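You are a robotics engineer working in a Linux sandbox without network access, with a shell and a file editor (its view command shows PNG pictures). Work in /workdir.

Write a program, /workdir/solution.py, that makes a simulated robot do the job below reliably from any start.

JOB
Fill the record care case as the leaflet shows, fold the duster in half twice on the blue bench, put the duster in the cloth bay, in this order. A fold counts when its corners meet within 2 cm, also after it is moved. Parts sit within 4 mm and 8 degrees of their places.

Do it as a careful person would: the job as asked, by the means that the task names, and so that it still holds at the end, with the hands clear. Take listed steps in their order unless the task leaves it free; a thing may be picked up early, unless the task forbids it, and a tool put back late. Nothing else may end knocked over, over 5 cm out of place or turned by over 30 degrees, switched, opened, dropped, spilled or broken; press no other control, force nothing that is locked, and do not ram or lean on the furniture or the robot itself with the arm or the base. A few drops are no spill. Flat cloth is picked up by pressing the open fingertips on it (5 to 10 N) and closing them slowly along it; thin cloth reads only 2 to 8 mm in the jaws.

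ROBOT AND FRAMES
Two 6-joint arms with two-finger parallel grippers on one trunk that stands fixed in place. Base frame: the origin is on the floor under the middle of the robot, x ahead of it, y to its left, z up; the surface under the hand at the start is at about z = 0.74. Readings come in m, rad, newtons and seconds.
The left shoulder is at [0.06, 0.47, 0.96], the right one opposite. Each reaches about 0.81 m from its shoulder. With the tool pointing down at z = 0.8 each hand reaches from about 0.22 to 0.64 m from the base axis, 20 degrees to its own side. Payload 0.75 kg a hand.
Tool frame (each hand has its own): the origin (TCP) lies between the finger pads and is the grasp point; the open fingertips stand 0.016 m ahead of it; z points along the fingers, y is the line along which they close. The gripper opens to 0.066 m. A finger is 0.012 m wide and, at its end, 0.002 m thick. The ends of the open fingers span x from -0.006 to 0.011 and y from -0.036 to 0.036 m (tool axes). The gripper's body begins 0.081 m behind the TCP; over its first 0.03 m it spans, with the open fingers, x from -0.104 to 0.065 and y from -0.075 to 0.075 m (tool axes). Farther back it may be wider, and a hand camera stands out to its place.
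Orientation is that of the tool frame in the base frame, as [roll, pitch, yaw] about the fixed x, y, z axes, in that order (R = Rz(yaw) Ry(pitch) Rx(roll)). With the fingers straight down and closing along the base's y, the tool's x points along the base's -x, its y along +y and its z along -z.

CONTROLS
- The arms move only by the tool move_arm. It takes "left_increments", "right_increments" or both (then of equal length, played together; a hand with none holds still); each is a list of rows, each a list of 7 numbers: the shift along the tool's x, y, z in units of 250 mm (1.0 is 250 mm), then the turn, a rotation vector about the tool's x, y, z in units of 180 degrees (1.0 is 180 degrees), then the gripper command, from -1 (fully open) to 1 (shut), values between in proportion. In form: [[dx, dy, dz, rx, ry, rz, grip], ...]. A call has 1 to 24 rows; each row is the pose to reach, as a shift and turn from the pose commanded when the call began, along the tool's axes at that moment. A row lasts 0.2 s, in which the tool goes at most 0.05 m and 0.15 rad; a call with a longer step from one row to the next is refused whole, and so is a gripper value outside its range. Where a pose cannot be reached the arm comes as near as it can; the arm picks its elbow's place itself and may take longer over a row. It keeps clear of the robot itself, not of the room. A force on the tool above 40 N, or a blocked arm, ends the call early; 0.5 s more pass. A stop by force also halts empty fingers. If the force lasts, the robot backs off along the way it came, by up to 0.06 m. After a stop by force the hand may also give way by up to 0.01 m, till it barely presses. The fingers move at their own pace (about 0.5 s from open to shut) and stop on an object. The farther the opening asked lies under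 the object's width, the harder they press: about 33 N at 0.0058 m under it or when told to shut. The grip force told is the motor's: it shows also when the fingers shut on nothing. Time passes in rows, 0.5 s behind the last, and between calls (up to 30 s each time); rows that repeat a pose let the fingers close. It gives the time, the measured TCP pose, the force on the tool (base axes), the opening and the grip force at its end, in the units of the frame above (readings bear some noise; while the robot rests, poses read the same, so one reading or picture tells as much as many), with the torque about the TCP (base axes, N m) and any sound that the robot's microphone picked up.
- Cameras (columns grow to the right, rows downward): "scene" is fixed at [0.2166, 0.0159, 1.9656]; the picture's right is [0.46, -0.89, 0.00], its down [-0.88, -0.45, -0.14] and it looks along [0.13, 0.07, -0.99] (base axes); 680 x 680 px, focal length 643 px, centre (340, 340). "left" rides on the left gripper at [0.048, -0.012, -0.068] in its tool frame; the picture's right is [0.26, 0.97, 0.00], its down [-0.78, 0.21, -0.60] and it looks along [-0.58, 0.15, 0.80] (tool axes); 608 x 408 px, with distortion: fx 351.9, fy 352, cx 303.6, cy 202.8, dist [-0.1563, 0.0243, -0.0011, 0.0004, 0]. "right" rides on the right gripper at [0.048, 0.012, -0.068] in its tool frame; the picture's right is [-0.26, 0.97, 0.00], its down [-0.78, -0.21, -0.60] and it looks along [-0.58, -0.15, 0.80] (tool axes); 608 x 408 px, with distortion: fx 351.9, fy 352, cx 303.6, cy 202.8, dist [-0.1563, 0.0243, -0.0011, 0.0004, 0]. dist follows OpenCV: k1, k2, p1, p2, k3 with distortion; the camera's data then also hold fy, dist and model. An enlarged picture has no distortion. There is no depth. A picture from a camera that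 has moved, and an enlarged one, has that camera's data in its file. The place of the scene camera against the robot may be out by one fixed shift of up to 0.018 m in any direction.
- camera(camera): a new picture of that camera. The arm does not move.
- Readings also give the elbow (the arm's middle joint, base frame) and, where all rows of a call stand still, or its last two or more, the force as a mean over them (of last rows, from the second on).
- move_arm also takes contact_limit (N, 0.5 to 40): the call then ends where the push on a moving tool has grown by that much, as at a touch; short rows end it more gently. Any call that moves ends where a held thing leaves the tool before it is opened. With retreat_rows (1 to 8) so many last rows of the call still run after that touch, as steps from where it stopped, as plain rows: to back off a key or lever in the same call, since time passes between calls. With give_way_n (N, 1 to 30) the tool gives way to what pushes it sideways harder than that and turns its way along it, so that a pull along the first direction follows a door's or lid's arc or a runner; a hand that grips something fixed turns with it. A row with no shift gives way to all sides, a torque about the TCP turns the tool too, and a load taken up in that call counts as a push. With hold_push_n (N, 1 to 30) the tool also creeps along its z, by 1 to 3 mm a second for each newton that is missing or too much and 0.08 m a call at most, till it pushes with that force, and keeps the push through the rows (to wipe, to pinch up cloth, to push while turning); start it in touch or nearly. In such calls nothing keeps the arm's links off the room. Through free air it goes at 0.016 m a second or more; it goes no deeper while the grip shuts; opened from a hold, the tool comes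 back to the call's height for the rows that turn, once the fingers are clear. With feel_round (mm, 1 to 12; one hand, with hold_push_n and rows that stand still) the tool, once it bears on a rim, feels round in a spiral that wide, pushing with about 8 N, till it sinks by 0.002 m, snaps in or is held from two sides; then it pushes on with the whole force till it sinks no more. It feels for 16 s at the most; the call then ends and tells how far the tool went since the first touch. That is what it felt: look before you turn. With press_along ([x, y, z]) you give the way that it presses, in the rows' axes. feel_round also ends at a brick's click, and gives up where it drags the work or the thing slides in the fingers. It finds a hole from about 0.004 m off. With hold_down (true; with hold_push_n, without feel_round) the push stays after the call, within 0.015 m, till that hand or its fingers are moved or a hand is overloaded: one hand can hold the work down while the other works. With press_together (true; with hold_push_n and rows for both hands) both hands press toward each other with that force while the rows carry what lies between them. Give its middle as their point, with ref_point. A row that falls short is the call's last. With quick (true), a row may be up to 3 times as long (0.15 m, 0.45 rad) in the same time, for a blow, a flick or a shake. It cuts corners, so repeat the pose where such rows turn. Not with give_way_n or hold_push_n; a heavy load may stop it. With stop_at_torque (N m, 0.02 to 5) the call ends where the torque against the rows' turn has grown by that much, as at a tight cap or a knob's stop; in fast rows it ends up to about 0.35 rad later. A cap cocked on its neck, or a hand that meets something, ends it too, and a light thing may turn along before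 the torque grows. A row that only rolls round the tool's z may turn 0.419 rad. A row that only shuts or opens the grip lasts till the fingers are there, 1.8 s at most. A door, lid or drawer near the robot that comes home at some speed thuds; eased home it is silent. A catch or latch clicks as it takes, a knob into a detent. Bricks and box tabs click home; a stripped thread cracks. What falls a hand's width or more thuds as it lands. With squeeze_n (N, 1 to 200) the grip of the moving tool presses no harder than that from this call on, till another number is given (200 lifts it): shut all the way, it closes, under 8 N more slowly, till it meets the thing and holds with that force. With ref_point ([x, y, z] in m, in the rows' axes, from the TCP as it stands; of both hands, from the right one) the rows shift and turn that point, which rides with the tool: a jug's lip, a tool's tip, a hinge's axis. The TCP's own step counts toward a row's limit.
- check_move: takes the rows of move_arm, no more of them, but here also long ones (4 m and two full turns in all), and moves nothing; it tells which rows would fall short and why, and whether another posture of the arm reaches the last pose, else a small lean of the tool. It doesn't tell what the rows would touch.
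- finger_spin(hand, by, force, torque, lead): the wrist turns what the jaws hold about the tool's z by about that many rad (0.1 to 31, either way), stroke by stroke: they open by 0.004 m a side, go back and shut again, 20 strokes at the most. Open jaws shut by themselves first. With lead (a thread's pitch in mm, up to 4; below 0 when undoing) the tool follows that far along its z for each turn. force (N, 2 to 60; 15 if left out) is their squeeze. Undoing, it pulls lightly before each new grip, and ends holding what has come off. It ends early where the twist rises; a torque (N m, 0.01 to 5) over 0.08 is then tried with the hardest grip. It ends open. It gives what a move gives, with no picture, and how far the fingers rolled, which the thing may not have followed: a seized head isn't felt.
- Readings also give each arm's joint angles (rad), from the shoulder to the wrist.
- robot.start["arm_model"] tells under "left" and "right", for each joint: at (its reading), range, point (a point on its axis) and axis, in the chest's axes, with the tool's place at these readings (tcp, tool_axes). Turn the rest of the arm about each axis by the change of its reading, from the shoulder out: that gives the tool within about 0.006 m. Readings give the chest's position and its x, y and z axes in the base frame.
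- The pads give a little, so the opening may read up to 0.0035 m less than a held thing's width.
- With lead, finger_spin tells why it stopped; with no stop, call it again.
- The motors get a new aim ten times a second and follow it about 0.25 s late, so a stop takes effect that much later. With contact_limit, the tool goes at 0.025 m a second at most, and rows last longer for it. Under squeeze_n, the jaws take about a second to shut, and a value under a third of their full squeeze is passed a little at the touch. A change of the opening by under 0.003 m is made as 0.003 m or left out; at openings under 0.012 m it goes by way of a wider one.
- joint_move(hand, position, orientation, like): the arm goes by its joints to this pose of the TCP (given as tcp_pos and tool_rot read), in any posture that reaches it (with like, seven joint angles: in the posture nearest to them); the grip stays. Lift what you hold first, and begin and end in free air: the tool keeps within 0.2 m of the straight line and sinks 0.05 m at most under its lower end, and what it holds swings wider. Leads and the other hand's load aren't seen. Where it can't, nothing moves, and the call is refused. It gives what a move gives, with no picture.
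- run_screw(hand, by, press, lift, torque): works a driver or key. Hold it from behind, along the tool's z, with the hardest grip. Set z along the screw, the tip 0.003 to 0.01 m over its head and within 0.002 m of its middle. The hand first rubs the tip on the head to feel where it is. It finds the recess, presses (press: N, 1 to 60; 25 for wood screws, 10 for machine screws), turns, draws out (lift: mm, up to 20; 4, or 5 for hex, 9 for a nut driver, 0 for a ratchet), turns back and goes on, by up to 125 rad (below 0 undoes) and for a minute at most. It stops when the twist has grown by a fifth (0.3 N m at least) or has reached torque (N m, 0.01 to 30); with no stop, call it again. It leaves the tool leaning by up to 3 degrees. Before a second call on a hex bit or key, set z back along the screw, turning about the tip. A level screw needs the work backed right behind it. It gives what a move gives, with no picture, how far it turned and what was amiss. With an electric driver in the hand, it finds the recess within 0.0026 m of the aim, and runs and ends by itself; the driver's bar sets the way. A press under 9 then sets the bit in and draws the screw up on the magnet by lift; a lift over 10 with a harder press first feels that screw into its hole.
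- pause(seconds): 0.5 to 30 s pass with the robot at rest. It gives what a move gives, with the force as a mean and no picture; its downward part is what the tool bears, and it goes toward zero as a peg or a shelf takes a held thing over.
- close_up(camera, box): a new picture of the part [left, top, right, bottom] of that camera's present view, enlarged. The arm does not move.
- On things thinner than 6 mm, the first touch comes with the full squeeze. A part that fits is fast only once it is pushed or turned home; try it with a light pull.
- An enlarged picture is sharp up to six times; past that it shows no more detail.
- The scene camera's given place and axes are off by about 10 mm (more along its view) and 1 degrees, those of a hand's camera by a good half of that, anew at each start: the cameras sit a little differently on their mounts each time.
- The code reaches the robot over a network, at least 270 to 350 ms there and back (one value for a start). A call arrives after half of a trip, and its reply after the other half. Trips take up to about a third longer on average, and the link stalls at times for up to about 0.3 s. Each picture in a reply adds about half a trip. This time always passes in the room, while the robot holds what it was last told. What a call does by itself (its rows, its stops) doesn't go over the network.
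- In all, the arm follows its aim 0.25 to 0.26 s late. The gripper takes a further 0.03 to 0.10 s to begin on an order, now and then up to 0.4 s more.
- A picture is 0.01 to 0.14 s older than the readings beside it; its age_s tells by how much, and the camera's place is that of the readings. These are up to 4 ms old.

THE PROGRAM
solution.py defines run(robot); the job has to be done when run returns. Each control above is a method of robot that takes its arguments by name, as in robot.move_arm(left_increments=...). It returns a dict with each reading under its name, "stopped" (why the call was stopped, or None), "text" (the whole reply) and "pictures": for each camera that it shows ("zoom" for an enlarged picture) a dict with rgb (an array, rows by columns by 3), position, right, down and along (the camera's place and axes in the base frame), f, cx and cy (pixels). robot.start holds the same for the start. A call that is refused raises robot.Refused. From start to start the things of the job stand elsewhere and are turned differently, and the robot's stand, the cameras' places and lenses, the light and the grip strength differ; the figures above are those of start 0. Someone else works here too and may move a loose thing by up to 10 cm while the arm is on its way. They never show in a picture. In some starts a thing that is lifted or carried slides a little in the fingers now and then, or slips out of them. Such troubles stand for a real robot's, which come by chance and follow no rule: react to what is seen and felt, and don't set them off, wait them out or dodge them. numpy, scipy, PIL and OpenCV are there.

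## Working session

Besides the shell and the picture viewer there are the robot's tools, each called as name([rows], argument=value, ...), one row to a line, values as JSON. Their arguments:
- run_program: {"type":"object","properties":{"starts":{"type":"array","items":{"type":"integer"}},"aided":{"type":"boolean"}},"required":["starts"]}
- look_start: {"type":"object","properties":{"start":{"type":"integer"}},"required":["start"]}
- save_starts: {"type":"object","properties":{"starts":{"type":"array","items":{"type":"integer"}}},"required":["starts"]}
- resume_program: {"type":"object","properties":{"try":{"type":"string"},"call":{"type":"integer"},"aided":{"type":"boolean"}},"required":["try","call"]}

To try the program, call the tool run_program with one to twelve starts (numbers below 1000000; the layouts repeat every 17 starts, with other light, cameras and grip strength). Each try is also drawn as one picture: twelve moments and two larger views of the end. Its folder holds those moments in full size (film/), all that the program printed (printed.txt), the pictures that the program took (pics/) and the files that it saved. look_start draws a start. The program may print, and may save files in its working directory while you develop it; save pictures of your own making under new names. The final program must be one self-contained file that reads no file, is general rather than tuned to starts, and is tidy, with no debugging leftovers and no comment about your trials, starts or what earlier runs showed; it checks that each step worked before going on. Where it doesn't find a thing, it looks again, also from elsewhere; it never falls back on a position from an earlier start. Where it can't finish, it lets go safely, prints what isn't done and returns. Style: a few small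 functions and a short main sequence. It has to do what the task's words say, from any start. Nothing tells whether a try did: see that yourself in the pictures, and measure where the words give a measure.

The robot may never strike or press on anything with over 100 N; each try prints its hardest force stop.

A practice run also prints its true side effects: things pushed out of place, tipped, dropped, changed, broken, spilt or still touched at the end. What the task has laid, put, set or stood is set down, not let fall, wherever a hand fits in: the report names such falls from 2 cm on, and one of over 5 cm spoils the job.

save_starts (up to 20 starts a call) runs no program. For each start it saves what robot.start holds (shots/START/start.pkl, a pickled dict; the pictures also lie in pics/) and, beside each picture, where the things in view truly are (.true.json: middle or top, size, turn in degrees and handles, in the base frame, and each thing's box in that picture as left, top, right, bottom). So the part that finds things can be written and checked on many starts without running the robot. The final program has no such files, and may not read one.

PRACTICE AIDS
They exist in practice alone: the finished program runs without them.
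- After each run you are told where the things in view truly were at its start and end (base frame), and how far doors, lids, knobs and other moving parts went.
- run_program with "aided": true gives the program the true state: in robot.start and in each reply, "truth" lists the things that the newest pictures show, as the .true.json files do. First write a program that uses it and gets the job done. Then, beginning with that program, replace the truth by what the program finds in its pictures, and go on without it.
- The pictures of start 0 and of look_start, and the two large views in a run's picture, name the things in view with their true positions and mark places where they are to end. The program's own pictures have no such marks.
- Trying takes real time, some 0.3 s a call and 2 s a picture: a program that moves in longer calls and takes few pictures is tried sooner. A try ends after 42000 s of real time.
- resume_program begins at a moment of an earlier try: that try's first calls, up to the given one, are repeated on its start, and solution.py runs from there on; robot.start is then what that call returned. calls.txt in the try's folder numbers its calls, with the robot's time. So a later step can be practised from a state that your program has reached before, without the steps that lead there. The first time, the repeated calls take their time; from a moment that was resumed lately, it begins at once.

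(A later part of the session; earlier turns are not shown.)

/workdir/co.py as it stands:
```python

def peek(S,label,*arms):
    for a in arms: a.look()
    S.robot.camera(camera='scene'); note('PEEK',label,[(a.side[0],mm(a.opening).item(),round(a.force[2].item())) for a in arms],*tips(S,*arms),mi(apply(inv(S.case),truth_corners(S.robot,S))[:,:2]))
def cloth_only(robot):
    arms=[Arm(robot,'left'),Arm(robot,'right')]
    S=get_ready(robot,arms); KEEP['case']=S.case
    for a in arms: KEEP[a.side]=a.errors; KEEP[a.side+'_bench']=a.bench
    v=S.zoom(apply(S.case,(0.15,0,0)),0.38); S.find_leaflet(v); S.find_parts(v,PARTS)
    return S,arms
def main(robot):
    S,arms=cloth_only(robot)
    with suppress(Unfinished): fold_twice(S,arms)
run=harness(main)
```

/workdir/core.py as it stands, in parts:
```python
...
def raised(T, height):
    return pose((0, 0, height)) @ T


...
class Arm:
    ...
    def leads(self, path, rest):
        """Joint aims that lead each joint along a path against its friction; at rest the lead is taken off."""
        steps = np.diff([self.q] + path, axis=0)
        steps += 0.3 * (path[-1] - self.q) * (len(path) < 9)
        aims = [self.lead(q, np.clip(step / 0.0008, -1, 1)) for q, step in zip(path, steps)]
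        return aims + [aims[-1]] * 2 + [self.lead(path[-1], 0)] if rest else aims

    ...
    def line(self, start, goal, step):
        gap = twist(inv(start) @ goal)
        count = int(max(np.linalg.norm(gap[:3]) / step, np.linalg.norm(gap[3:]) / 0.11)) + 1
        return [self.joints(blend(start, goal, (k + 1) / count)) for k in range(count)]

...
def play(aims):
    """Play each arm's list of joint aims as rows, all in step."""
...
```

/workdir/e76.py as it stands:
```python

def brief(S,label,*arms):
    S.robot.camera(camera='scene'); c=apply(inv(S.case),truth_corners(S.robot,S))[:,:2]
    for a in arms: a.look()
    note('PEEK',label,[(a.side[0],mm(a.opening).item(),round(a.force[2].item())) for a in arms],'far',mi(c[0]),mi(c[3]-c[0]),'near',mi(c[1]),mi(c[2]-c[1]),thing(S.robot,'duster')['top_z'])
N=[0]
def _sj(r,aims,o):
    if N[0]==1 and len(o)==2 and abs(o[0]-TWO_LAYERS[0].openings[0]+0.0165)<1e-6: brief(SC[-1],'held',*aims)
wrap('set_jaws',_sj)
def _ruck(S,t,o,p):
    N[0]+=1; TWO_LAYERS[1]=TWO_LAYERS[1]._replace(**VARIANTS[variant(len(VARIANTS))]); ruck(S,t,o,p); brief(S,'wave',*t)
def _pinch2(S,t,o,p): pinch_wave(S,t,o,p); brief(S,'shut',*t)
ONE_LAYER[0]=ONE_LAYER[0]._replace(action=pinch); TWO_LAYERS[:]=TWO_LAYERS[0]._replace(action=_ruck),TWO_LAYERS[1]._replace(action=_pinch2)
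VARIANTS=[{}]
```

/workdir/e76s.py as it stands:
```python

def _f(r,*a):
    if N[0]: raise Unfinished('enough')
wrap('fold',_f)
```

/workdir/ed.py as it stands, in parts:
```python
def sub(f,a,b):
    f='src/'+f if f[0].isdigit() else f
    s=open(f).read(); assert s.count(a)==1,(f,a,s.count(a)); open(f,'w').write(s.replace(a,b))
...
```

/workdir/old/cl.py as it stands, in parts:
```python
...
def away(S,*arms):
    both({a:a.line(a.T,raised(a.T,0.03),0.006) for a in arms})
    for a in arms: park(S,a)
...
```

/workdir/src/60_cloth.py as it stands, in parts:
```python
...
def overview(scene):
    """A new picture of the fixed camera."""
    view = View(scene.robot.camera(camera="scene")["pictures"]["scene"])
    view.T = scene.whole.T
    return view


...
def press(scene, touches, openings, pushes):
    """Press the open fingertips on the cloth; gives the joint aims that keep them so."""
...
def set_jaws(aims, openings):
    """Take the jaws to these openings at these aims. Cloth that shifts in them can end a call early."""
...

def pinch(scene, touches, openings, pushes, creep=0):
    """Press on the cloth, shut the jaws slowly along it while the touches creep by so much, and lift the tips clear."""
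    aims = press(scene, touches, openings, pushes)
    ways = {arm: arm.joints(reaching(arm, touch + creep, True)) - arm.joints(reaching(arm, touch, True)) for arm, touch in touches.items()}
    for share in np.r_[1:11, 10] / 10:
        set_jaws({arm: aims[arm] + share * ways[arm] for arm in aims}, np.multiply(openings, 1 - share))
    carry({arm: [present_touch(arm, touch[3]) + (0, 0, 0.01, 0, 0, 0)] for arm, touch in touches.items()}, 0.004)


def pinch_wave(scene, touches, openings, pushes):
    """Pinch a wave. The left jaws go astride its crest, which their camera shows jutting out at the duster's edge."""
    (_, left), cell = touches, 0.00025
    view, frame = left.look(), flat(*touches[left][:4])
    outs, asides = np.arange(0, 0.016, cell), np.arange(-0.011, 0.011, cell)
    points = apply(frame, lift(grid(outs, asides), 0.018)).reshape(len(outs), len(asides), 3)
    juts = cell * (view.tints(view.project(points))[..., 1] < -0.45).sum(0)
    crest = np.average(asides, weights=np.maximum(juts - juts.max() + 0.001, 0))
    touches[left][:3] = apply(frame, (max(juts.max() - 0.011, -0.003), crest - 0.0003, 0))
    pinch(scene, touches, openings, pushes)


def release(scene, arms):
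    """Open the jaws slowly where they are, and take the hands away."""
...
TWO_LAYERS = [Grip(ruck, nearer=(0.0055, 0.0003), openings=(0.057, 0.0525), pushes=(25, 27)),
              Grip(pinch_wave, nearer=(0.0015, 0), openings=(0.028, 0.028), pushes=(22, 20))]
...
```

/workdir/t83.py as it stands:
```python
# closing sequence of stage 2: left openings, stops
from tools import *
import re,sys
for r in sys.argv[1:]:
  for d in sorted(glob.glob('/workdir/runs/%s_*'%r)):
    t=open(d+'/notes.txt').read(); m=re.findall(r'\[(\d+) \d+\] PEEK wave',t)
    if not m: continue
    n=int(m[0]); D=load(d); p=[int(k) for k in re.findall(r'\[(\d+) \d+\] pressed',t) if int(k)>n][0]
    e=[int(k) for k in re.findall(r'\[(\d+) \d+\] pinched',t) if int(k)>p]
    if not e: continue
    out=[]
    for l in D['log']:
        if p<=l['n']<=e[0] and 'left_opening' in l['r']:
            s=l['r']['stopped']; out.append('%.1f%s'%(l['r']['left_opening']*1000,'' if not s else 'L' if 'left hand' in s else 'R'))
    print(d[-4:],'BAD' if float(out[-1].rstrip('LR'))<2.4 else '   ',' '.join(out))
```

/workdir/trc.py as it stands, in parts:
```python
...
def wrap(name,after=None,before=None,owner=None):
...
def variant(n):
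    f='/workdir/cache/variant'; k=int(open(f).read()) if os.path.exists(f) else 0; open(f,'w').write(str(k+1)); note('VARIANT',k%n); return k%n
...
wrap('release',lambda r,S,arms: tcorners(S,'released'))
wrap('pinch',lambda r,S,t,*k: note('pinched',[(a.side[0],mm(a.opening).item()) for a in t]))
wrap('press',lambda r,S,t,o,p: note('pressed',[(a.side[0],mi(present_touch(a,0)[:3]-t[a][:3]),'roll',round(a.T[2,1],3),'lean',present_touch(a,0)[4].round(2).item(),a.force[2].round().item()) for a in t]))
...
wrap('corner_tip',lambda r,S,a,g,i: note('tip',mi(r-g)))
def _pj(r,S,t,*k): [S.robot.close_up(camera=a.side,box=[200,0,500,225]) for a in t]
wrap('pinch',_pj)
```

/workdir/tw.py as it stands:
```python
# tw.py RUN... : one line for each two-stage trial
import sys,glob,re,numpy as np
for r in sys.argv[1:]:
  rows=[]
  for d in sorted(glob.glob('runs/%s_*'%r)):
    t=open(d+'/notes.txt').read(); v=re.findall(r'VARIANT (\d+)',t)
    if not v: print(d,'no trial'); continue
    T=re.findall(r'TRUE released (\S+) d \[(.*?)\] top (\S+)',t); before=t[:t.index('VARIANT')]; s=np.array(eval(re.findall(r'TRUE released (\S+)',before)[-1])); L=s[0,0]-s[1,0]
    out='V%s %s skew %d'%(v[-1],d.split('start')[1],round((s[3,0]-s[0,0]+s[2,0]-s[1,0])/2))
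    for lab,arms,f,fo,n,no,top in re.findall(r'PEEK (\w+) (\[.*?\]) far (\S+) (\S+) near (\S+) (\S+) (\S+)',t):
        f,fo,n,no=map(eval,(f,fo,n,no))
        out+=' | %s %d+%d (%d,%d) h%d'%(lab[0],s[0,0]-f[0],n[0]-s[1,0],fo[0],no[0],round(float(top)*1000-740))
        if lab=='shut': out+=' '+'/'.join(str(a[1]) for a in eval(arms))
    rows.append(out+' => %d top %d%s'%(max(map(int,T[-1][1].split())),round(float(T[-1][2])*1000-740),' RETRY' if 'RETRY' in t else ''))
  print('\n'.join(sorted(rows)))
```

run_program(starts=[1905,1962,1980,1990,1991,1993,1995,1996,1997,2007,2008,2010], aided=true)

```text
start 1905: the program ran to its end; ended at 376 s after 168 calls; force stops 0; side effects: none; picture: runs/175_start1905/film.png
truly, at the start (base frame, m): wash bottle middle [0.651, -0.145, 0.788], turned -109.0 degrees; stylus fluid bottle middle [0.596, -0.24, 0.771], turned -86.0 degrees; stylus brush middle [0.539, -0.373, 0.761], turned -102.0 degrees; record weight middle [0.619, -0.073, 0.762], turned -94.0 degrees; single adapter middle [0.542, -0.129, 0.754], turned -108.0 degrees; bubble level middle [0.643, -0.209, 0.753], turned -93.0 degrees; record brush middle [0.581, 0.018, 0.755], turned -45.0 degrees; spare stylus pod middle [0.547, -0.258, 0.756], turned -78.0 degrees; duster middle [0.47, 0.271, 0.742], its own corners [[0.301, 0.39, 0.741], [0.341, 0.115, 0.741], [0.637, 0.146, 0.741], [0.594, 0.438, 0.741]], 98% lying open; blue bench top [0.625, 0.1, 0.74], turned -90.0 degrees; cloth bay top [0.4, -0.071, 0.746], turned -90.0 degrees; record care case middle [0.4, -0.155, 0.755], turned -90.0 degrees
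truly, at the end (base frame, m): wash bottle middle [0.651, -0.145, 0.788], turned -109.0 degrees; stylus fluid bottle middle [0.596, -0.24, 0.771], turned -86.0 degrees; stylus brush middle [0.539, -0.373, 0.761], turned -102.0 degrees; record weight middle [0.619, -0.073, 0.762], turned -94.0 degrees; single adapter middle [0.542, -0.129, 0.754], turned -108.0 degrees; bubble level middle [0.643, -0.209, 0.753], turned -93.0 degrees; record brush middle [0.581, 0.018, 0.755], turned -45.0 degrees; spare stylus pod middle [0.547, -0.258, 0.756], turned -78.0 degrees; duster middle [0.344, 0.154, 0.742], its own corners [[0.272, 0.222, 0.741], [0.271, 0.221, 0.743], [0.27, 0.223, 0.742], [0.27, 0.22, 0.741]], 27% lying open; blue bench top [0.625, 0.1, 0.74], turned -90.0 degrees; cloth bay top [0.4, -0.071, 0.746], turned -90.0 degrees

start 1962: the program ran to its end; ended at 390 s after 163 calls; force stops 0; side effects: none; picture: runs/175_start1962/film.png
truly, at the start (base frame, m): wash bottle middle [0.683, -0.301, 0.788], turned -70.0 degrees; stylus fluid bottle middle [0.623, -0.301, 0.771], turned -59.0 degrees; stylus brush middle [0.65, -0.492, 0.761], turned -99.0 degrees; record weight middle [0.635, -0.212, 0.762], turned -78.0 degrees; single adapter middle [0.541, -0.311, 0.754], turned -95.0 degrees; bubble level middle [0.613, -0.451, 0.753], turned -89.0 degrees; record brush middle [0.543, -0.22, 0.755], turned -88.0 degrees; spare stylus pod middle [0.684, -0.413, 0.756], turned -61.0 degrees; duster middle [0.47, 0.071, 0.742], its own corners [[0.301, 0.19, 0.741], [0.341, -0.085, 0.741], [0.637, -0.054, 0.741], [0.594, 0.238, 0.741]], 98% lying open; blue bench top [0.625, -0.1, 0.74], turned -90.0 degrees; cloth bay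 top [0.4, -0.271, 0.746], turned -90.0 degrees; record care case middle [0.4, -0.355, 0.755], turned -90.0 degrees
truly, at the end (base frame, m): wash bottle middle [0.683, -0.301, 0.788], turned -70.0 degrees; stylus fluid bottle middle [0.623, -0.301, 0.771], turned -59.0 degrees; stylus brush middle [0.65, -0.492, 0.761], turned -99.0 degrees; record weight middle [0.635, -0.212, 0.762], turned -78.0 degrees; single adapter middle [0.541, -0.311, 0.754], turned -95.0 degrees; bubble level middle [0.613, -0.451, 0.753], turned -89.0 degrees; record brush middle [0.543, -0.22, 0.755], turned -88.0 degrees; spare stylus pod middle [0.684, -0.413, 0.756], turned -61.0 degrees; duster middle [0.347, 0.141, 0.742], its own corners [[0.277, 0.211, 0.741], [0.276, 0.21, 0.744], [0.275, 0.211, 0.742], [0.276, 0.21, 0.741]], 26% lying open; blue bench top [0.625, -0.1, 0.74], turned -90.0 degrees; cloth bay top [0.4, -0.271, 0.746], turned -90.0 degrees; record care case middle [0.4, -0.355, 0.755], turned -90.0 degrees

start 1980: the program ran to its end; ended at 384 s after 161 calls; force stops 0; side effects: none; picture: runs/175_start1980/film.png
truly, at the start (base frame, m): wash bottle middle [0.616, -0.142, 0.788], turned -70.0 degrees; stylus fluid bottle middle [0.6, -0.244, 0.771], turned -57.0 degrees; stylus brush middle [0.507, -0.371, 0.761], turned -93.0 degrees; record weight middle [0.55, -0.088, 0.762], turned -85.0 degrees; single adapter middle [0.551, -0.167, 0.754], turned -82.0 degrees; bubble level middle [0.548, -0.248, 0.753], turned -85.0 degrees; record brush middle [0.567, 0.009, 0.755], turned -91.0 degrees; spare stylus pod middle [0.62, -0.322, 0.756], turned -108.0 degrees; duster middle [0.47, 0.271, 0.742], its own corners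 [[0.301, 0.39, 0.741], [0.341, 0.115, 0.741], [0.637, 0.146, 0.741], [0.594, 0.438, 0.741]], 98% lying open; blue bench top [0.625, 0.1, 0.74], turned -90.0 degrees; cloth bay top [0.4, -0.071, 0.746], turned -90.0 degrees; record care case middle [0.4, -0.155, 0.755], turned -90.0 degrees
truly, at the end (base frame, m): wash bottle middle [0.616, -0.142, 0.788], turned -70.0 degrees; stylus fluid bottle middle [0.6, -0.244, 0.771], turned -57.0 degrees; stylus brush middle [0.507, -0.371, 0.761], turned -93.0 degrees; record weight middle [0.55, -0.088, 0.762], turned -85.0 degrees; single adapter middle [0.551, -0.167, 0.754], turned -82.0 degrees; bubble level middle [0.548, -0.248, 0.753], turned -85.0 degrees; record brush middle [0.567, 0.009, 0.755], turned -91.0 degrees; spare stylus pod middle [0.62, -0.322, 0.756], turned -108.0 degrees; duster middle [0.342, 0.154, 0.742], its own corners [[0.271, 0.224, 0.741], [0.27, 0.222, 0.744], [0.269, 0.223, 0.742], [0.27, 0.223, 0.741]], 26% lying open; blue bench top [0.625, 0.1, 0.74], turned -90.0 degrees; cloth bay top [0.4, -0.071, 0.746], turned -90.0 degrees

start 1990: the program ran to its end; ended at 389 s after 165 calls; force stops 0; side effects: none; picture: runs/175_start1990/film.png
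truly, at the start (base frame, m): wash bottle middle [0.651, -0.145, 0.788], turned -109.0 degrees; stylus fluid bottle middle [0.596, -0.24, 0.771], turned -86.0 degrees; stylus brush middle [0.539, -0.373, 0.761], turned -102.0 degrees; record weight middle [0.619, -0.073, 0.762], turned -94.0 degrees; single adapter middle [0.542, -0.129, 0.754], turned -108.0 degrees; bubble level middle [0.643, -0.209, 0.753], turned -93.0 degrees; record brush middle [0.581, 0.018, 0.755], turned -45.0 degrees; spare stylus pod middle [0.547, -0.258, 0.756], turned -78.0 degrees; duster middle [0.47, 0.271, 0.742], its own corners [[0.301, 0.39, 0.741], [0.341, 0.115, 0.741], [0.637, 0.146, 0.741], [0.594, 0.438, 0.741]], 98% lying open; blue bench top [0.625, 0.1, 0.74], turned -90.0 degrees; cloth bay top [0.4, -0.071, 0.746], turned -90.0 degrees; record care case middle [0.4, -0.155, 0.755], turned -90.0 degrees
truly, at the end (base frame, m): wash bottle middle [0.651, -0.145, 0.788], turned -109.0 degrees; stylus fluid bottle middle [0.596, -0.24, 0.771], turned -86.0 degrees; stylus brush middle [0.539, -0.373, 0.761], turned -102.0 degrees; record weight middle [0.619, -0.073, 0.762], turned -94.0 degrees; single adapter middle [0.542, -0.129, 0.754], turned -108.0 degrees; bubble level middle [0.643, -0.209, 0.753], turned -93.0 degrees; record brush middle [0.581, 0.018, 0.755], turned -45.0 degrees; spare stylus pod middle [0.547, -0.258, 0.756], turned -78.0 degrees; duster middle [0.345, 0.155, 0.742], its own corners [[0.277, 0.227, 0.741], [0.273, 0.223, 0.744], [0.272, 0.225, 0.742], [0.275, 0.226, 0.741]], 27% lying open; blue bench top [0.625, 0.1, 0.74], turned -90.0 degrees; cloth bay top [0.4, -0.071, 0.746], turned -90.0 degrees

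start 1991: the program ran to its end; ended at 385 s after 168 calls; force stops 0; side effects: none; picture: runs/175_start1991/film.png
truly, at the start (base frame, m): wash bottle middle [0.595, -0.103, 0.788], turned -98.0 degrees; stylus fluid bottle middle [0.651, -0.127, 0.771], turned -69.0 degrees; stylus brush middle [0.581, -0.349, 0.761], turned -61.0 degrees; record weight middle [0.64, -0.028, 0.762], turned -97.0 degrees; single adapter middle [0.561, -0.18, 0.754], turned -74.0 degrees; bubble level middle [0.638, -0.187, 0.753], turned -108.0 degrees; record brush middle [0.568, 0.007, 0.755], turned -88.0 degrees; spare stylus pod middle [0.586, -0.261, 0.756], turned -70.0 degrees; duster middle [0.47, 0.271, 0.742], its own corners [[0.301, 0.39, 0.741], [0.341, 0.115, 0.741], [0.637, 0.146, 0.741], [0.594, 0.439, 0.741]], 98% lying open; blue bench top [0.625, 0.1, 0.74], turned -90.0 degrees; cloth bay top [0.4, -0.071, 0.746], turned -90.0 degrees; record care case middle [0.4, -0.155, 0.755], turned -90.0 degrees
truly, at the end (base frame, m): wash bottle middle [0.595, -0.103, 0.788], turned -98.0 degrees; stylus fluid bottle middle [0.651, -0.127, 0.771], turned -69.0 degrees; stylus brush middle [0.581, -0.349, 0.761], turned -61.0 degrees; record weight middle [0.64, -0.028, 0.762], turned -97.0 degrees; single adapter middle [0.561, -0.18, 0.754], turned -74.0 degrees; bubble level middle [0.638, -0.187, 0.753], turned -108.0 degrees; record brush middle [0.568, 0.007, 0.755], turned -88.0 degrees; spare stylus pod middle [0.586, -0.261, 0.756], turned -70.0 degrees; duster middle [0.342, 0.154, 0.742], its own corners [[0.273, 0.224, 0.741], [0.272, 0.225, 0.744], [0.272, 0.226, 0.742], [0.272, 0.223, 0.741]], 26% lying open; blue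 bench top [0.625, 0.1, 0.74], turned -90.0 degrees; cloth bay top [0.4, -0.071, 0.746], turned -90.0 degrees

start 1993: the program ran to its end; ended at 363 s after 164 calls; force stops 0; side effects: none; picture: runs/175_start1993/film.png
truly, at the start (base frame, m): wash bottle middle [0.652, -0.155, 0.788], turned -71.0 degrees; stylus fluid bottle middle [0.706, -0.163, 0.771], turned -68.0 degrees; stylus brush middle [0.587, -0.321, 0.761], turned -76.0 degrees; record weight middle [0.635, -0.062, 0.762], turned -55.0 degrees; single adapter middle [0.554, -0.172, 0.754], turned -95.0 degrees; bubble level middle [0.549, -0.273, 0.753], turned -105.0 degrees; record brush middle [0.542, -0.004, 0.755], turned -98.0 degrees; spare stylus pod middle [0.63, -0.255, 0.756], turned -56.0 degrees; duster middle [0.47, 0.271, 0.742], its own corners [[0.301, 0.39, 0.741], [0.341, 0.115, 0.741], [0.637, 0.146, 0.741], [0.594, 0.438, 0.741]], 98% lying open; blue bench top [0.625, 0.1, 0.74], turned -90.0 degrees; cloth bay top [0.4, -0.071, 0.746], turned -90.0 degrees; record care case middle [0.4, -0.155, 0.755], turned -90.0 degrees
truly, at the end (base frame, m): wash bottle middle [0.652, -0.155, 0.788], turned -71.0 degrees; stylus fluid bottle middle [0.706, -0.163, 0.771], turned -68.0 degrees; stylus brush middle [0.587, -0.321, 0.761], turned -76.0 degrees; record weight middle [0.635, -0.062, 0.762], turned -55.0 degrees; single adapter middle [0.554, -0.172, 0.754], turned -95.0 degrees; bubble level middle [0.549, -0.273, 0.753], turned -105.0 degrees; record brush middle [0.542, -0.004, 0.755], turned -98.0 degrees; spare stylus pod middle [0.63, -0.255, 0.756], turned -56.0 degrees; duster middle [0.346, 0.154, 0.742], its own corners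 [[0.276, 0.226, 0.741], [0.275, 0.223, 0.743], [0.275, 0.225, 0.742], [0.275, 0.224, 0.741]], 27% lying open; blue bench top [0.625, 0.1, 0.74], turned -90.0 degrees; cloth bay top [0.4, -0.071, 0.746], turned -90.0 degrees

start 1995: the program ran to its end; ended at 385 s after 163 calls; force stops 0; side effects: none; picture: runs/175_start1995/film.png
truly, at the start (base frame, m): wash bottle middle [0.654, -0.119, 0.788], turned -104.0 degrees; stylus fluid bottle middle [0.691, -0.204, 0.771], turned -108.0 degrees; stylus brush middle [0.551, -0.305, 0.761], turned -102.0 degrees; record weight middle [0.633, -0.049, 0.762], turned -87.0 degrees; single adapter middle [0.566, -0.147, 0.754], turned -69.0 degrees; bubble level middle [0.608, -0.239, 0.753], turned -111.0 degrees; record brush middle [0.545, -0.042, 0.755], turned -100.0 degrees; spare stylus pod middle [0.548, -0.225, 0.756], turned -54.0 degrees; duster middle [0.47, 0.271, 0.742], its own corners [[0.301, 0.39, 0.741], [0.341, 0.115, 0.741], [0.637, 0.146, 0.741], [0.594, 0.438, 0.741]], 98% lying open; blue bench top [0.625, 0.1, 0.74], turned -90.0 degrees; cloth bay top [0.4, -0.071, 0.746], turned -90.0 degrees; record care case middle [0.4, -0.155, 0.755], turned -90.0 degrees
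truly, at the end (base frame, m): wash bottle middle [0.654, -0.119, 0.788], turned -104.0 degrees; stylus fluid bottle middle [0.691, -0.204, 0.771], turned -108.0 degrees; stylus brush middle [0.551, -0.305, 0.761], turned -102.0 degrees; record weight middle [0.633, -0.049, 0.762], turned -87.0 degrees; single adapter middle [0.566, -0.147, 0.754], turned -69.0 degrees; bubble level middle [0.608, -0.239, 0.753], turned -111.0 degrees; record brush middle [0.545, -0.042, 0.755], turned -100.0 degrees; spare stylus pod middle [0.548, -0.225, 0.756], turned -54.0 degrees; duster middle [0.343, 0.15, 0.742], its own corners [[0.271, 0.218, 0.741], [0.268, 0.215, 0.743], [0.267, 0.217, 0.742], [0.269, 0.217, 0.741]], 26% lying open; blue bench top [0.625, 0.1, 0.74], turned -90.0 degrees; cloth bay top [0.4, -0.071, 0.746], turned -90.0 degrees

start 1996: the program ran to its end; ended at 383 s after 163 calls; force stops 0; side effects: none; picture: runs/175_start1996/film.png
truly, at the start (base frame, m): wash bottle middle [0.683, -0.301, 0.788], turned -70.0 degrees; stylus fluid bottle middle [0.623, -0.301, 0.771], turned -59.0 degrees; stylus brush middle [0.65, -0.492, 0.761], turned -99.0 degrees; record weight middle [0.635, -0.212, 0.762], turned -78.0 degrees; single adapter middle [0.541, -0.311, 0.754], turned -95.0 degrees; bubble level middle [0.613, -0.451, 0.753], turned -89.0 degrees; record brush middle [0.543, -0.22, 0.755], turned -88.0 degrees; spare stylus pod middle [0.684, -0.413, 0.756], turned -61.0 degrees; duster middle [0.47, 0.071, 0.742], its own corners [[0.301, 0.19, 0.741], [0.341, -0.085, 0.741], [0.637, -0.054, 0.741], [0.594, 0.238, 0.741]], 98% lying open; blue bench top [0.625, -0.1, 0.74], turned -90.0 degrees; cloth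 bay top [0.4, -0.271, 0.746], turned -90.0 degrees; record care case middle [0.4, -0.355, 0.755], turned -90.0 degrees
truly, at the end (base frame, m): wash bottle middle [0.683, -0.301, 0.788], turned -70.0 degrees; stylus fluid bottle middle [0.623, -0.301, 0.771], turned -59.0 degrees; stylus brush middle [0.65, -0.492, 0.761], turned -99.0 degrees; record weight middle [0.635, -0.212, 0.762], turned -78.0 degrees; single adapter middle [0.541, -0.311, 0.754], turned -95.0 degrees; bubble level middle [0.613, -0.451, 0.753], turned -89.0 degrees; record brush middle [0.543, -0.22, 0.755], turned -88.0 degrees; spare stylus pod middle [0.684, -0.413, 0.756], turned -61.0 degrees; duster middle [0.345, 0.14, 0.742], its own corners [[0.266, 0.202, 0.741], [0.265, 0.199, 0.743], [0.263, 0.2, 0.742], [0.265, 0.199, 0.741]], 26% lying open; blue bench top [0.625, -0.1, 0.74], turned -90.0 degrees; cloth bay top [0.4, -0.271, 0.746], turned -90.0 degrees; record care case middle [0.4, -0.355, 0.755], turned -90.0 degrees

start 1997: the program ran to its end; ended at 381 s after 163 calls; force stops 0; side effects: none; picture: runs/175_start1997/film.png
truly, at the start (base frame, m): wash bottle middle [0.616, -0.142, 0.788], turned -70.0 degrees; stylus fluid bottle middle [0.6, -0.244, 0.771], turned -57.0 degrees; stylus brush middle [0.507, -0.371, 0.761], turned -93.0 degrees; record weight middle [0.55, -0.088, 0.762], turned -85.0 degrees; single adapter middle [0.551, -0.167, 0.754], turned -82.0 degrees; bubble level middle [0.548, -0.248, 0.753], turned -85.0 degrees; record brush middle [0.567, 0.009, 0.755], turned -91.0 degrees; spare stylus pod middle [0.62, -0.322, 0.756], turned -108.0 degrees; duster middle [0.47, 0.271, 0.742], its own corners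 [[0.301, 0.39, 0.741], [0.341, 0.115, 0.741], [0.637, 0.146, 0.741], [0.594, 0.438, 0.741]], 98% lying open; blue bench top [0.625, 0.1, 0.74], turned -90.0 degrees; cloth bay top [0.4, -0.071, 0.746], turned -90.0 degrees; record care case middle [0.4, -0.155, 0.755], turned -90.0 degrees
truly, at the end (base frame, m): wash bottle middle [0.616, -0.142, 0.788], turned -70.0 degrees; stylus fluid bottle middle [0.6, -0.244, 0.771], turned -57.0 degrees; stylus brush middle [0.507, -0.371, 0.761], turned -93.0 degrees; record weight middle [0.55, -0.088, 0.762], turned -85.0 degrees; single adapter middle [0.551, -0.167, 0.754], turned -82.0 degrees; bubble level middle [0.548, -0.248, 0.753], turned -85.0 degrees; record brush middle [0.567, 0.009, 0.755], turned -91.0 degrees; spare stylus pod middle [0.62, -0.322, 0.756], turned -108.0 degrees; duster middle [0.344, 0.156, 0.742], its own corners [[0.272, 0.221, 0.741], [0.27, 0.223, 0.744], [0.269, 0.224, 0.742], [0.27, 0.22, 0.741]], 26% lying open; blue bench top [0.625, 0.1, 0.74], turned -90.0 degrees; cloth bay top [0.4, -0.071, 0.746], turned -90.0 degrees

start 2007: the program ran to its end; ended at 357 s after 163 calls; force stops 0; side effects: none; picture: runs/175_start2007/film.png
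truly, at the start (base frame, m): wash bottle middle [0.651, -0.145, 0.788], turned -109.0 degrees; stylus fluid bottle middle [0.597, -0.24, 0.771], turned -86.0 degrees; stylus brush middle [0.54, -0.373, 0.761], turned -102.0 degrees; record weight middle [0.619, -0.072, 0.762], turned -94.0 degrees; single adapter middle [0.542, -0.129, 0.754], turned -108.0 degrees; bubble level middle [0.643, -0.209, 0.753], turned -93.0 degrees; record brush middle [0.581, 0.018, 0.755], turned -45.0 degrees; spare stylus pod middle [0.547, -0.257, 0.756], turned -78.0 degrees; duster middle [0.47, 0.271, 0.742], its own corners [[0.301, 0.39, 0.741], [0.341, 0.115, 0.741], [0.637, 0.146, 0.741], [0.594, 0.439, 0.741]], 98% lying open; blue bench top [0.625, 0.1, 0.74], turned -90.0 degrees; cloth bay top [0.4, -0.071, 0.746], turned -90.0 degrees; record care case middle [0.4, -0.155, 0.755], turned -90.0 degrees
truly, at the end (base frame, m): wash bottle middle [0.651, -0.145, 0.788], turned -109.0 degrees; stylus fluid bottle middle [0.597, -0.24, 0.771], turned -86.0 degrees; stylus brush middle [0.54, -0.373, 0.761], turned -102.0 degrees; record weight middle [0.619, -0.072, 0.762], turned -94.0 degrees; single adapter middle [0.542, -0.129, 0.754], turned -108.0 degrees; bubble level middle [0.643, -0.209, 0.753], turned -93.0 degrees; record brush middle [0.581, 0.018, 0.755], turned -45.0 degrees; spare stylus pod middle [0.547, -0.257, 0.756], turned -78.0 degrees; duster middle [0.345, 0.153, 0.742], its own corners [[0.273, 0.221, 0.741], [0.271, 0.219, 0.743], [0.27, 0.221, 0.742], [0.271, 0.219, 0.741]], 27% lying open; blue bench top [0.625, 0.1, 0.74], turned -90.0 degrees; cloth bay top [0.4, -0.071, 0.746], turned -90.0 degrees

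start 2008: the program ran to its end; ended at 379 s after 164 calls; force stops 0; side effects: none; picture: runs/175_start2008/film.png
truly, at the start (base frame, m): wash bottle middle [0.595, -0.103, 0.788], turned -98.0 degrees; stylus fluid bottle middle [0.651, -0.128, 0.771], turned -69.0 degrees; stylus brush middle [0.581, -0.349, 0.761], turned -61.0 degrees; record weight middle [0.64, -0.028, 0.762], turned -97.0 degrees; single adapter middle [0.561, -0.18, 0.754], turned -74.0 degrees; bubble level middle [0.638, -0.187, 0.753], turned -108.0 degrees; record brush middle [0.568, 0.007, 0.755], turned -88.0 degrees; spare stylus pod middle [0.586, -0.261, 0.756], turned -70.0 degrees; duster middle [0.47, 0.271, 0.742], its own corners [[0.301, 0.39, 0.741], [0.341, 0.115, 0.741], [0.637, 0.146, 0.741], [0.594, 0.438, 0.741]], 98% lying open; blue bench top [0.625, 0.1, 0.74], turned -90.0 degrees; cloth bay top [0.4, -0.071, 0.746], turned -90.0 degrees
truly, at the end (base frame, m): wash bottle middle [0.595, -0.103, 0.788], turned -98.0 degrees; stylus fluid bottle middle [0.651, -0.128, 0.771], turned -69.0 degrees; stylus brush middle [0.581, -0.349, 0.761], turned -61.0 degrees; record weight middle [0.64, -0.028, 0.762], turned -97.0 degrees; single adapter middle [0.561, -0.18, 0.754], turned -74.0 degrees; bubble level middle [0.638, -0.187, 0.753], turned -108.0 degrees; record brush middle [0.568, 0.007, 0.755], turned -88.0 degrees; spare stylus pod middle [0.586, -0.261, 0.756], turned -70.0 degrees; duster middle [0.342, 0.15, 0.743], its own corners [[0.272, 0.218, 0.741], [0.268, 0.217, 0.743], [0.266, 0.218, 0.742], [0.268, 0.214, 0.741]], 25% lying open; blue bench top [0.625, 0.1, 0.74], turned -90.0 degrees; cloth bay top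 [0.4, -0.071, 0.746], turned -90.0 degrees

start 2010: the program ran to its end; ended at 373 s after 162 calls; force stops 0; side effects: none; picture: runs/175_start2010/film.png
truly, at the start (base frame, m): wash bottle middle [0.652, -0.155, 0.788], turned -71.0 degrees; stylus fluid bottle middle [0.706, -0.163, 0.771], turned -68.0 degrees; stylus brush middle [0.587, -0.321, 0.761], turned -76.0 degrees; record weight middle [0.635, -0.062, 0.762], turned -55.0 degrees; single adapter middle [0.554, -0.172, 0.754], turned -95.0 degrees; bubble level middle [0.549, -0.273, 0.753], turned -105.0 degrees; record brush middle [0.542, -0.004, 0.755], turned -98.0 degrees; spare stylus pod middle [0.63, -0.255, 0.756], turned -56.0 degrees; duster middle [0.47, 0.271, 0.742], its own corners [[0.301, 0.39, 0.741], [0.341, 0.115, 0.741], [0.637, 0.146, 0.741], [0.594, 0.438, 0.741]], 98% lying open; blue bench top [0.625, 0.1, 0.74], turned -90.0 degrees; cloth bay top [0.4, -0.071, 0.746], turned -90.0 degrees
truly, at the end (base frame, m): wash bottle middle [0.652, -0.155, 0.788], turned -71.0 degrees; stylus fluid bottle middle [0.706, -0.163, 0.771], turned -68.0 degrees; stylus brush middle [0.587, -0.321, 0.761], turned -76.0 degrees; record weight middle [0.635, -0.062, 0.762], turned -55.0 degrees; single adapter middle [0.554, -0.172, 0.754], turned -95.0 degrees; bubble level middle [0.549, -0.273, 0.753], turned -105.0 degrees; record brush middle [0.542, -0.004, 0.755], turned -98.0 degrees; spare stylus pod middle [0.63, -0.255, 0.756], turned -56.0 degrees; duster middle [0.343, 0.155, 0.742], its own corners [[0.27, 0.224, 0.741], [0.269, 0.22, 0.744], [0.269, 0.222, 0.742], [0.27, 0.223, 0.741]], 27% lying open; blue bench top [0.625,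 0.1, 0.74], turned -90.0 degrees; cloth bay top [0.4, -0.071, 0.746], turned -90.0 degrees
```

```bash
cd /workdir; python3 t81.py 175 | sort -k9; python3 t83.py 175
```

```text
175 apex   0.3 out  9.5 open 28 | V0 1905 skew 0 | w 10+12 (3,-3) h21 | s 17+21 (2,-2) h25 2.4/3.2 => 3 top 12
175 apex  -2.7 out 11.0 open 28 | V0 1990 skew 0 | w 7+11 (0,-2) h19 | s 16+22 (1,-3) h22 2.4/3.0 => 6 top 12
175 apex  -2.0 out 12.0 open 28 | V0 1991 skew -4 | w 9+9 (-3,-5) h19 | s 17+19 (-1,-5) h24 2.2/2.9 => 4 top 13
175 apex  -1.0 out 11.5 open 28 | V0 1993 skew -1 | w 8+10 (-1,-2) h20 | s 15+20 (0,-2) h23 2.6/3.6 => 4 top 10
175 apex  -0.2 out 10.3 open 28 | V0 2007 skew -1 | w 8+11 (0,-2) h20 | s 17+20 (0,-1) h24 2.4/3.5 => 3 top 12
175 apex  -2.2 out 11.8 open 27 | V0 2010 skew -2 | w 8+10 (-1,-2) h19 | s 15+21 (-1,-3) h24 2.0/3.1 => 5 top 12
175 apex  -2.2 out 11.7 open 28 | V1 1962 skew -4 | w 8+10 (-4,-3) h18 | s 16+19 (-1,-4) h24 2.5/3.1 => 3 top 11
175 apex  -0.7 out 11.5 open 27 | V1 1980 skew 0 | w 7+11 (-1,-2) h18 | s 15+21 (0,-2) h26 3.4/3.4 => 4 top 11
175 apex  -3.5 out 11.0 open 28 | V1 1995 skew -3 | w 7+11 (-2,-3) h18 | s 12+24 (0,-3) h25 2.5/2.9 => 5 top 10
175 apex  -2.0 out 11.5 open 28 | V1 1996 skew -2 | w 8+10 (-2,-3) h20 | s 16+19 (-2,-3) h24 2.4/4.6 => 4 top 10
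175 apex  -1.7 out 10.8 open 28 | V1 1997 skew -2 | w 9+10 (-1,-3) h20 | s 16+20 (0,-2) h25 2.0/2.7 => 4 top 14
175 apex  -2.0 out 11.0 open 28 | V1 2008 skew -2 | w 10+11 (-1,-2) h20 | s 16+21 (-1,-3) h25 2.2/3.2 => 6 top 18
1905     27.6 14.3L 14.3 3.5 3.2
1962     27.9 6.6 3.1
1980     27.4 4.2 3.4
1990     28.4 15.3L 15.4 8.0L 7.2 4.5 3.0
1991     27.8 20.8L 20.8 6.7 2.9
1993     28.1 11.7R 11.4 6.3 3.6
1995     28.3 3.8 2.9
1996     27.6 6.7 4.6
1997     27.9 6.1 2.7
2007     28.4 5.4 3.5
2008     27.8 6.4 3.2
2010     26.9 4.8 3.1
```

```bash
cd /workdir; python3 - <<'E'
from ed import *
f='src/60_cloth.py'
sub(f,'''def pinch(scene, touches, openings, pushes, creep=0):
    """Press on the cloth, shut the jaws slowly along it while the touches creep by so much, and lift the tips clear."""''','''def pinch(scene, touches, openings, pushes, creep=0, steps=10):
    """Press on the cloth, shut the jaws along it while the touches creep by so much, and lift the tips clear."""''')
sub(f,'np.r_[1:11, 10] / 10','np.r_[1:steps + 1, steps] / steps')
sub(f,'''    """Pinch a wave. The left jaws go astride its crest, which their camera shows jutting out at the duster's edge."""''','''    """Pinch a wave in one go, before its inner layer can sink away.

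    The left jaws go astride its crest, which their camera shows jutting out at the duster's edge.
    """''')
sub(f,'''    pinch(scene, touches, openings, pushes)


def release''','''    pinch(scene, touches, openings, pushes, steps=1)


def release''')
sub('trc.py',"wrap('pinch',lambda r,S,t,*k:","wrap('pinch',lambda r,S,t,*k,**o:")
sub('trc.py',"def _pj(r,S,t,*k):","def _pj(r,S,t,*k,**o):")
E
cat > e82.py <<'E'
def ruck1(scene, touches, openings, pushes):
    aims = press(scene, touches, openings, pushes)
    set_jaws(aims, np.array(openings) - 0.0175)
    with suppress(Retry):
        play({arm: arm.leads(arm.line(arm.T, raised(arm.T, 0.03), 0.005), True) for arm in touches})
    scene.latest = overview(scene)
def _ruck(S,t,o,p):
    N[0]+=1; (ruck,ruck1)[variant(2)](S,t,o,p); brief(S,'wave',*t)
TWO_LAYERS[0]=TWO_LAYERS[0]._replace(action=_ruck)
SECOND_FOLD=SECOND_FOLD._replace(thickness=0.0008)
E
./build.sh tr.py trc.py e76.py e82.py e76s.py co.py; cp -r src bak/src_175
```

```text
(no output)
```

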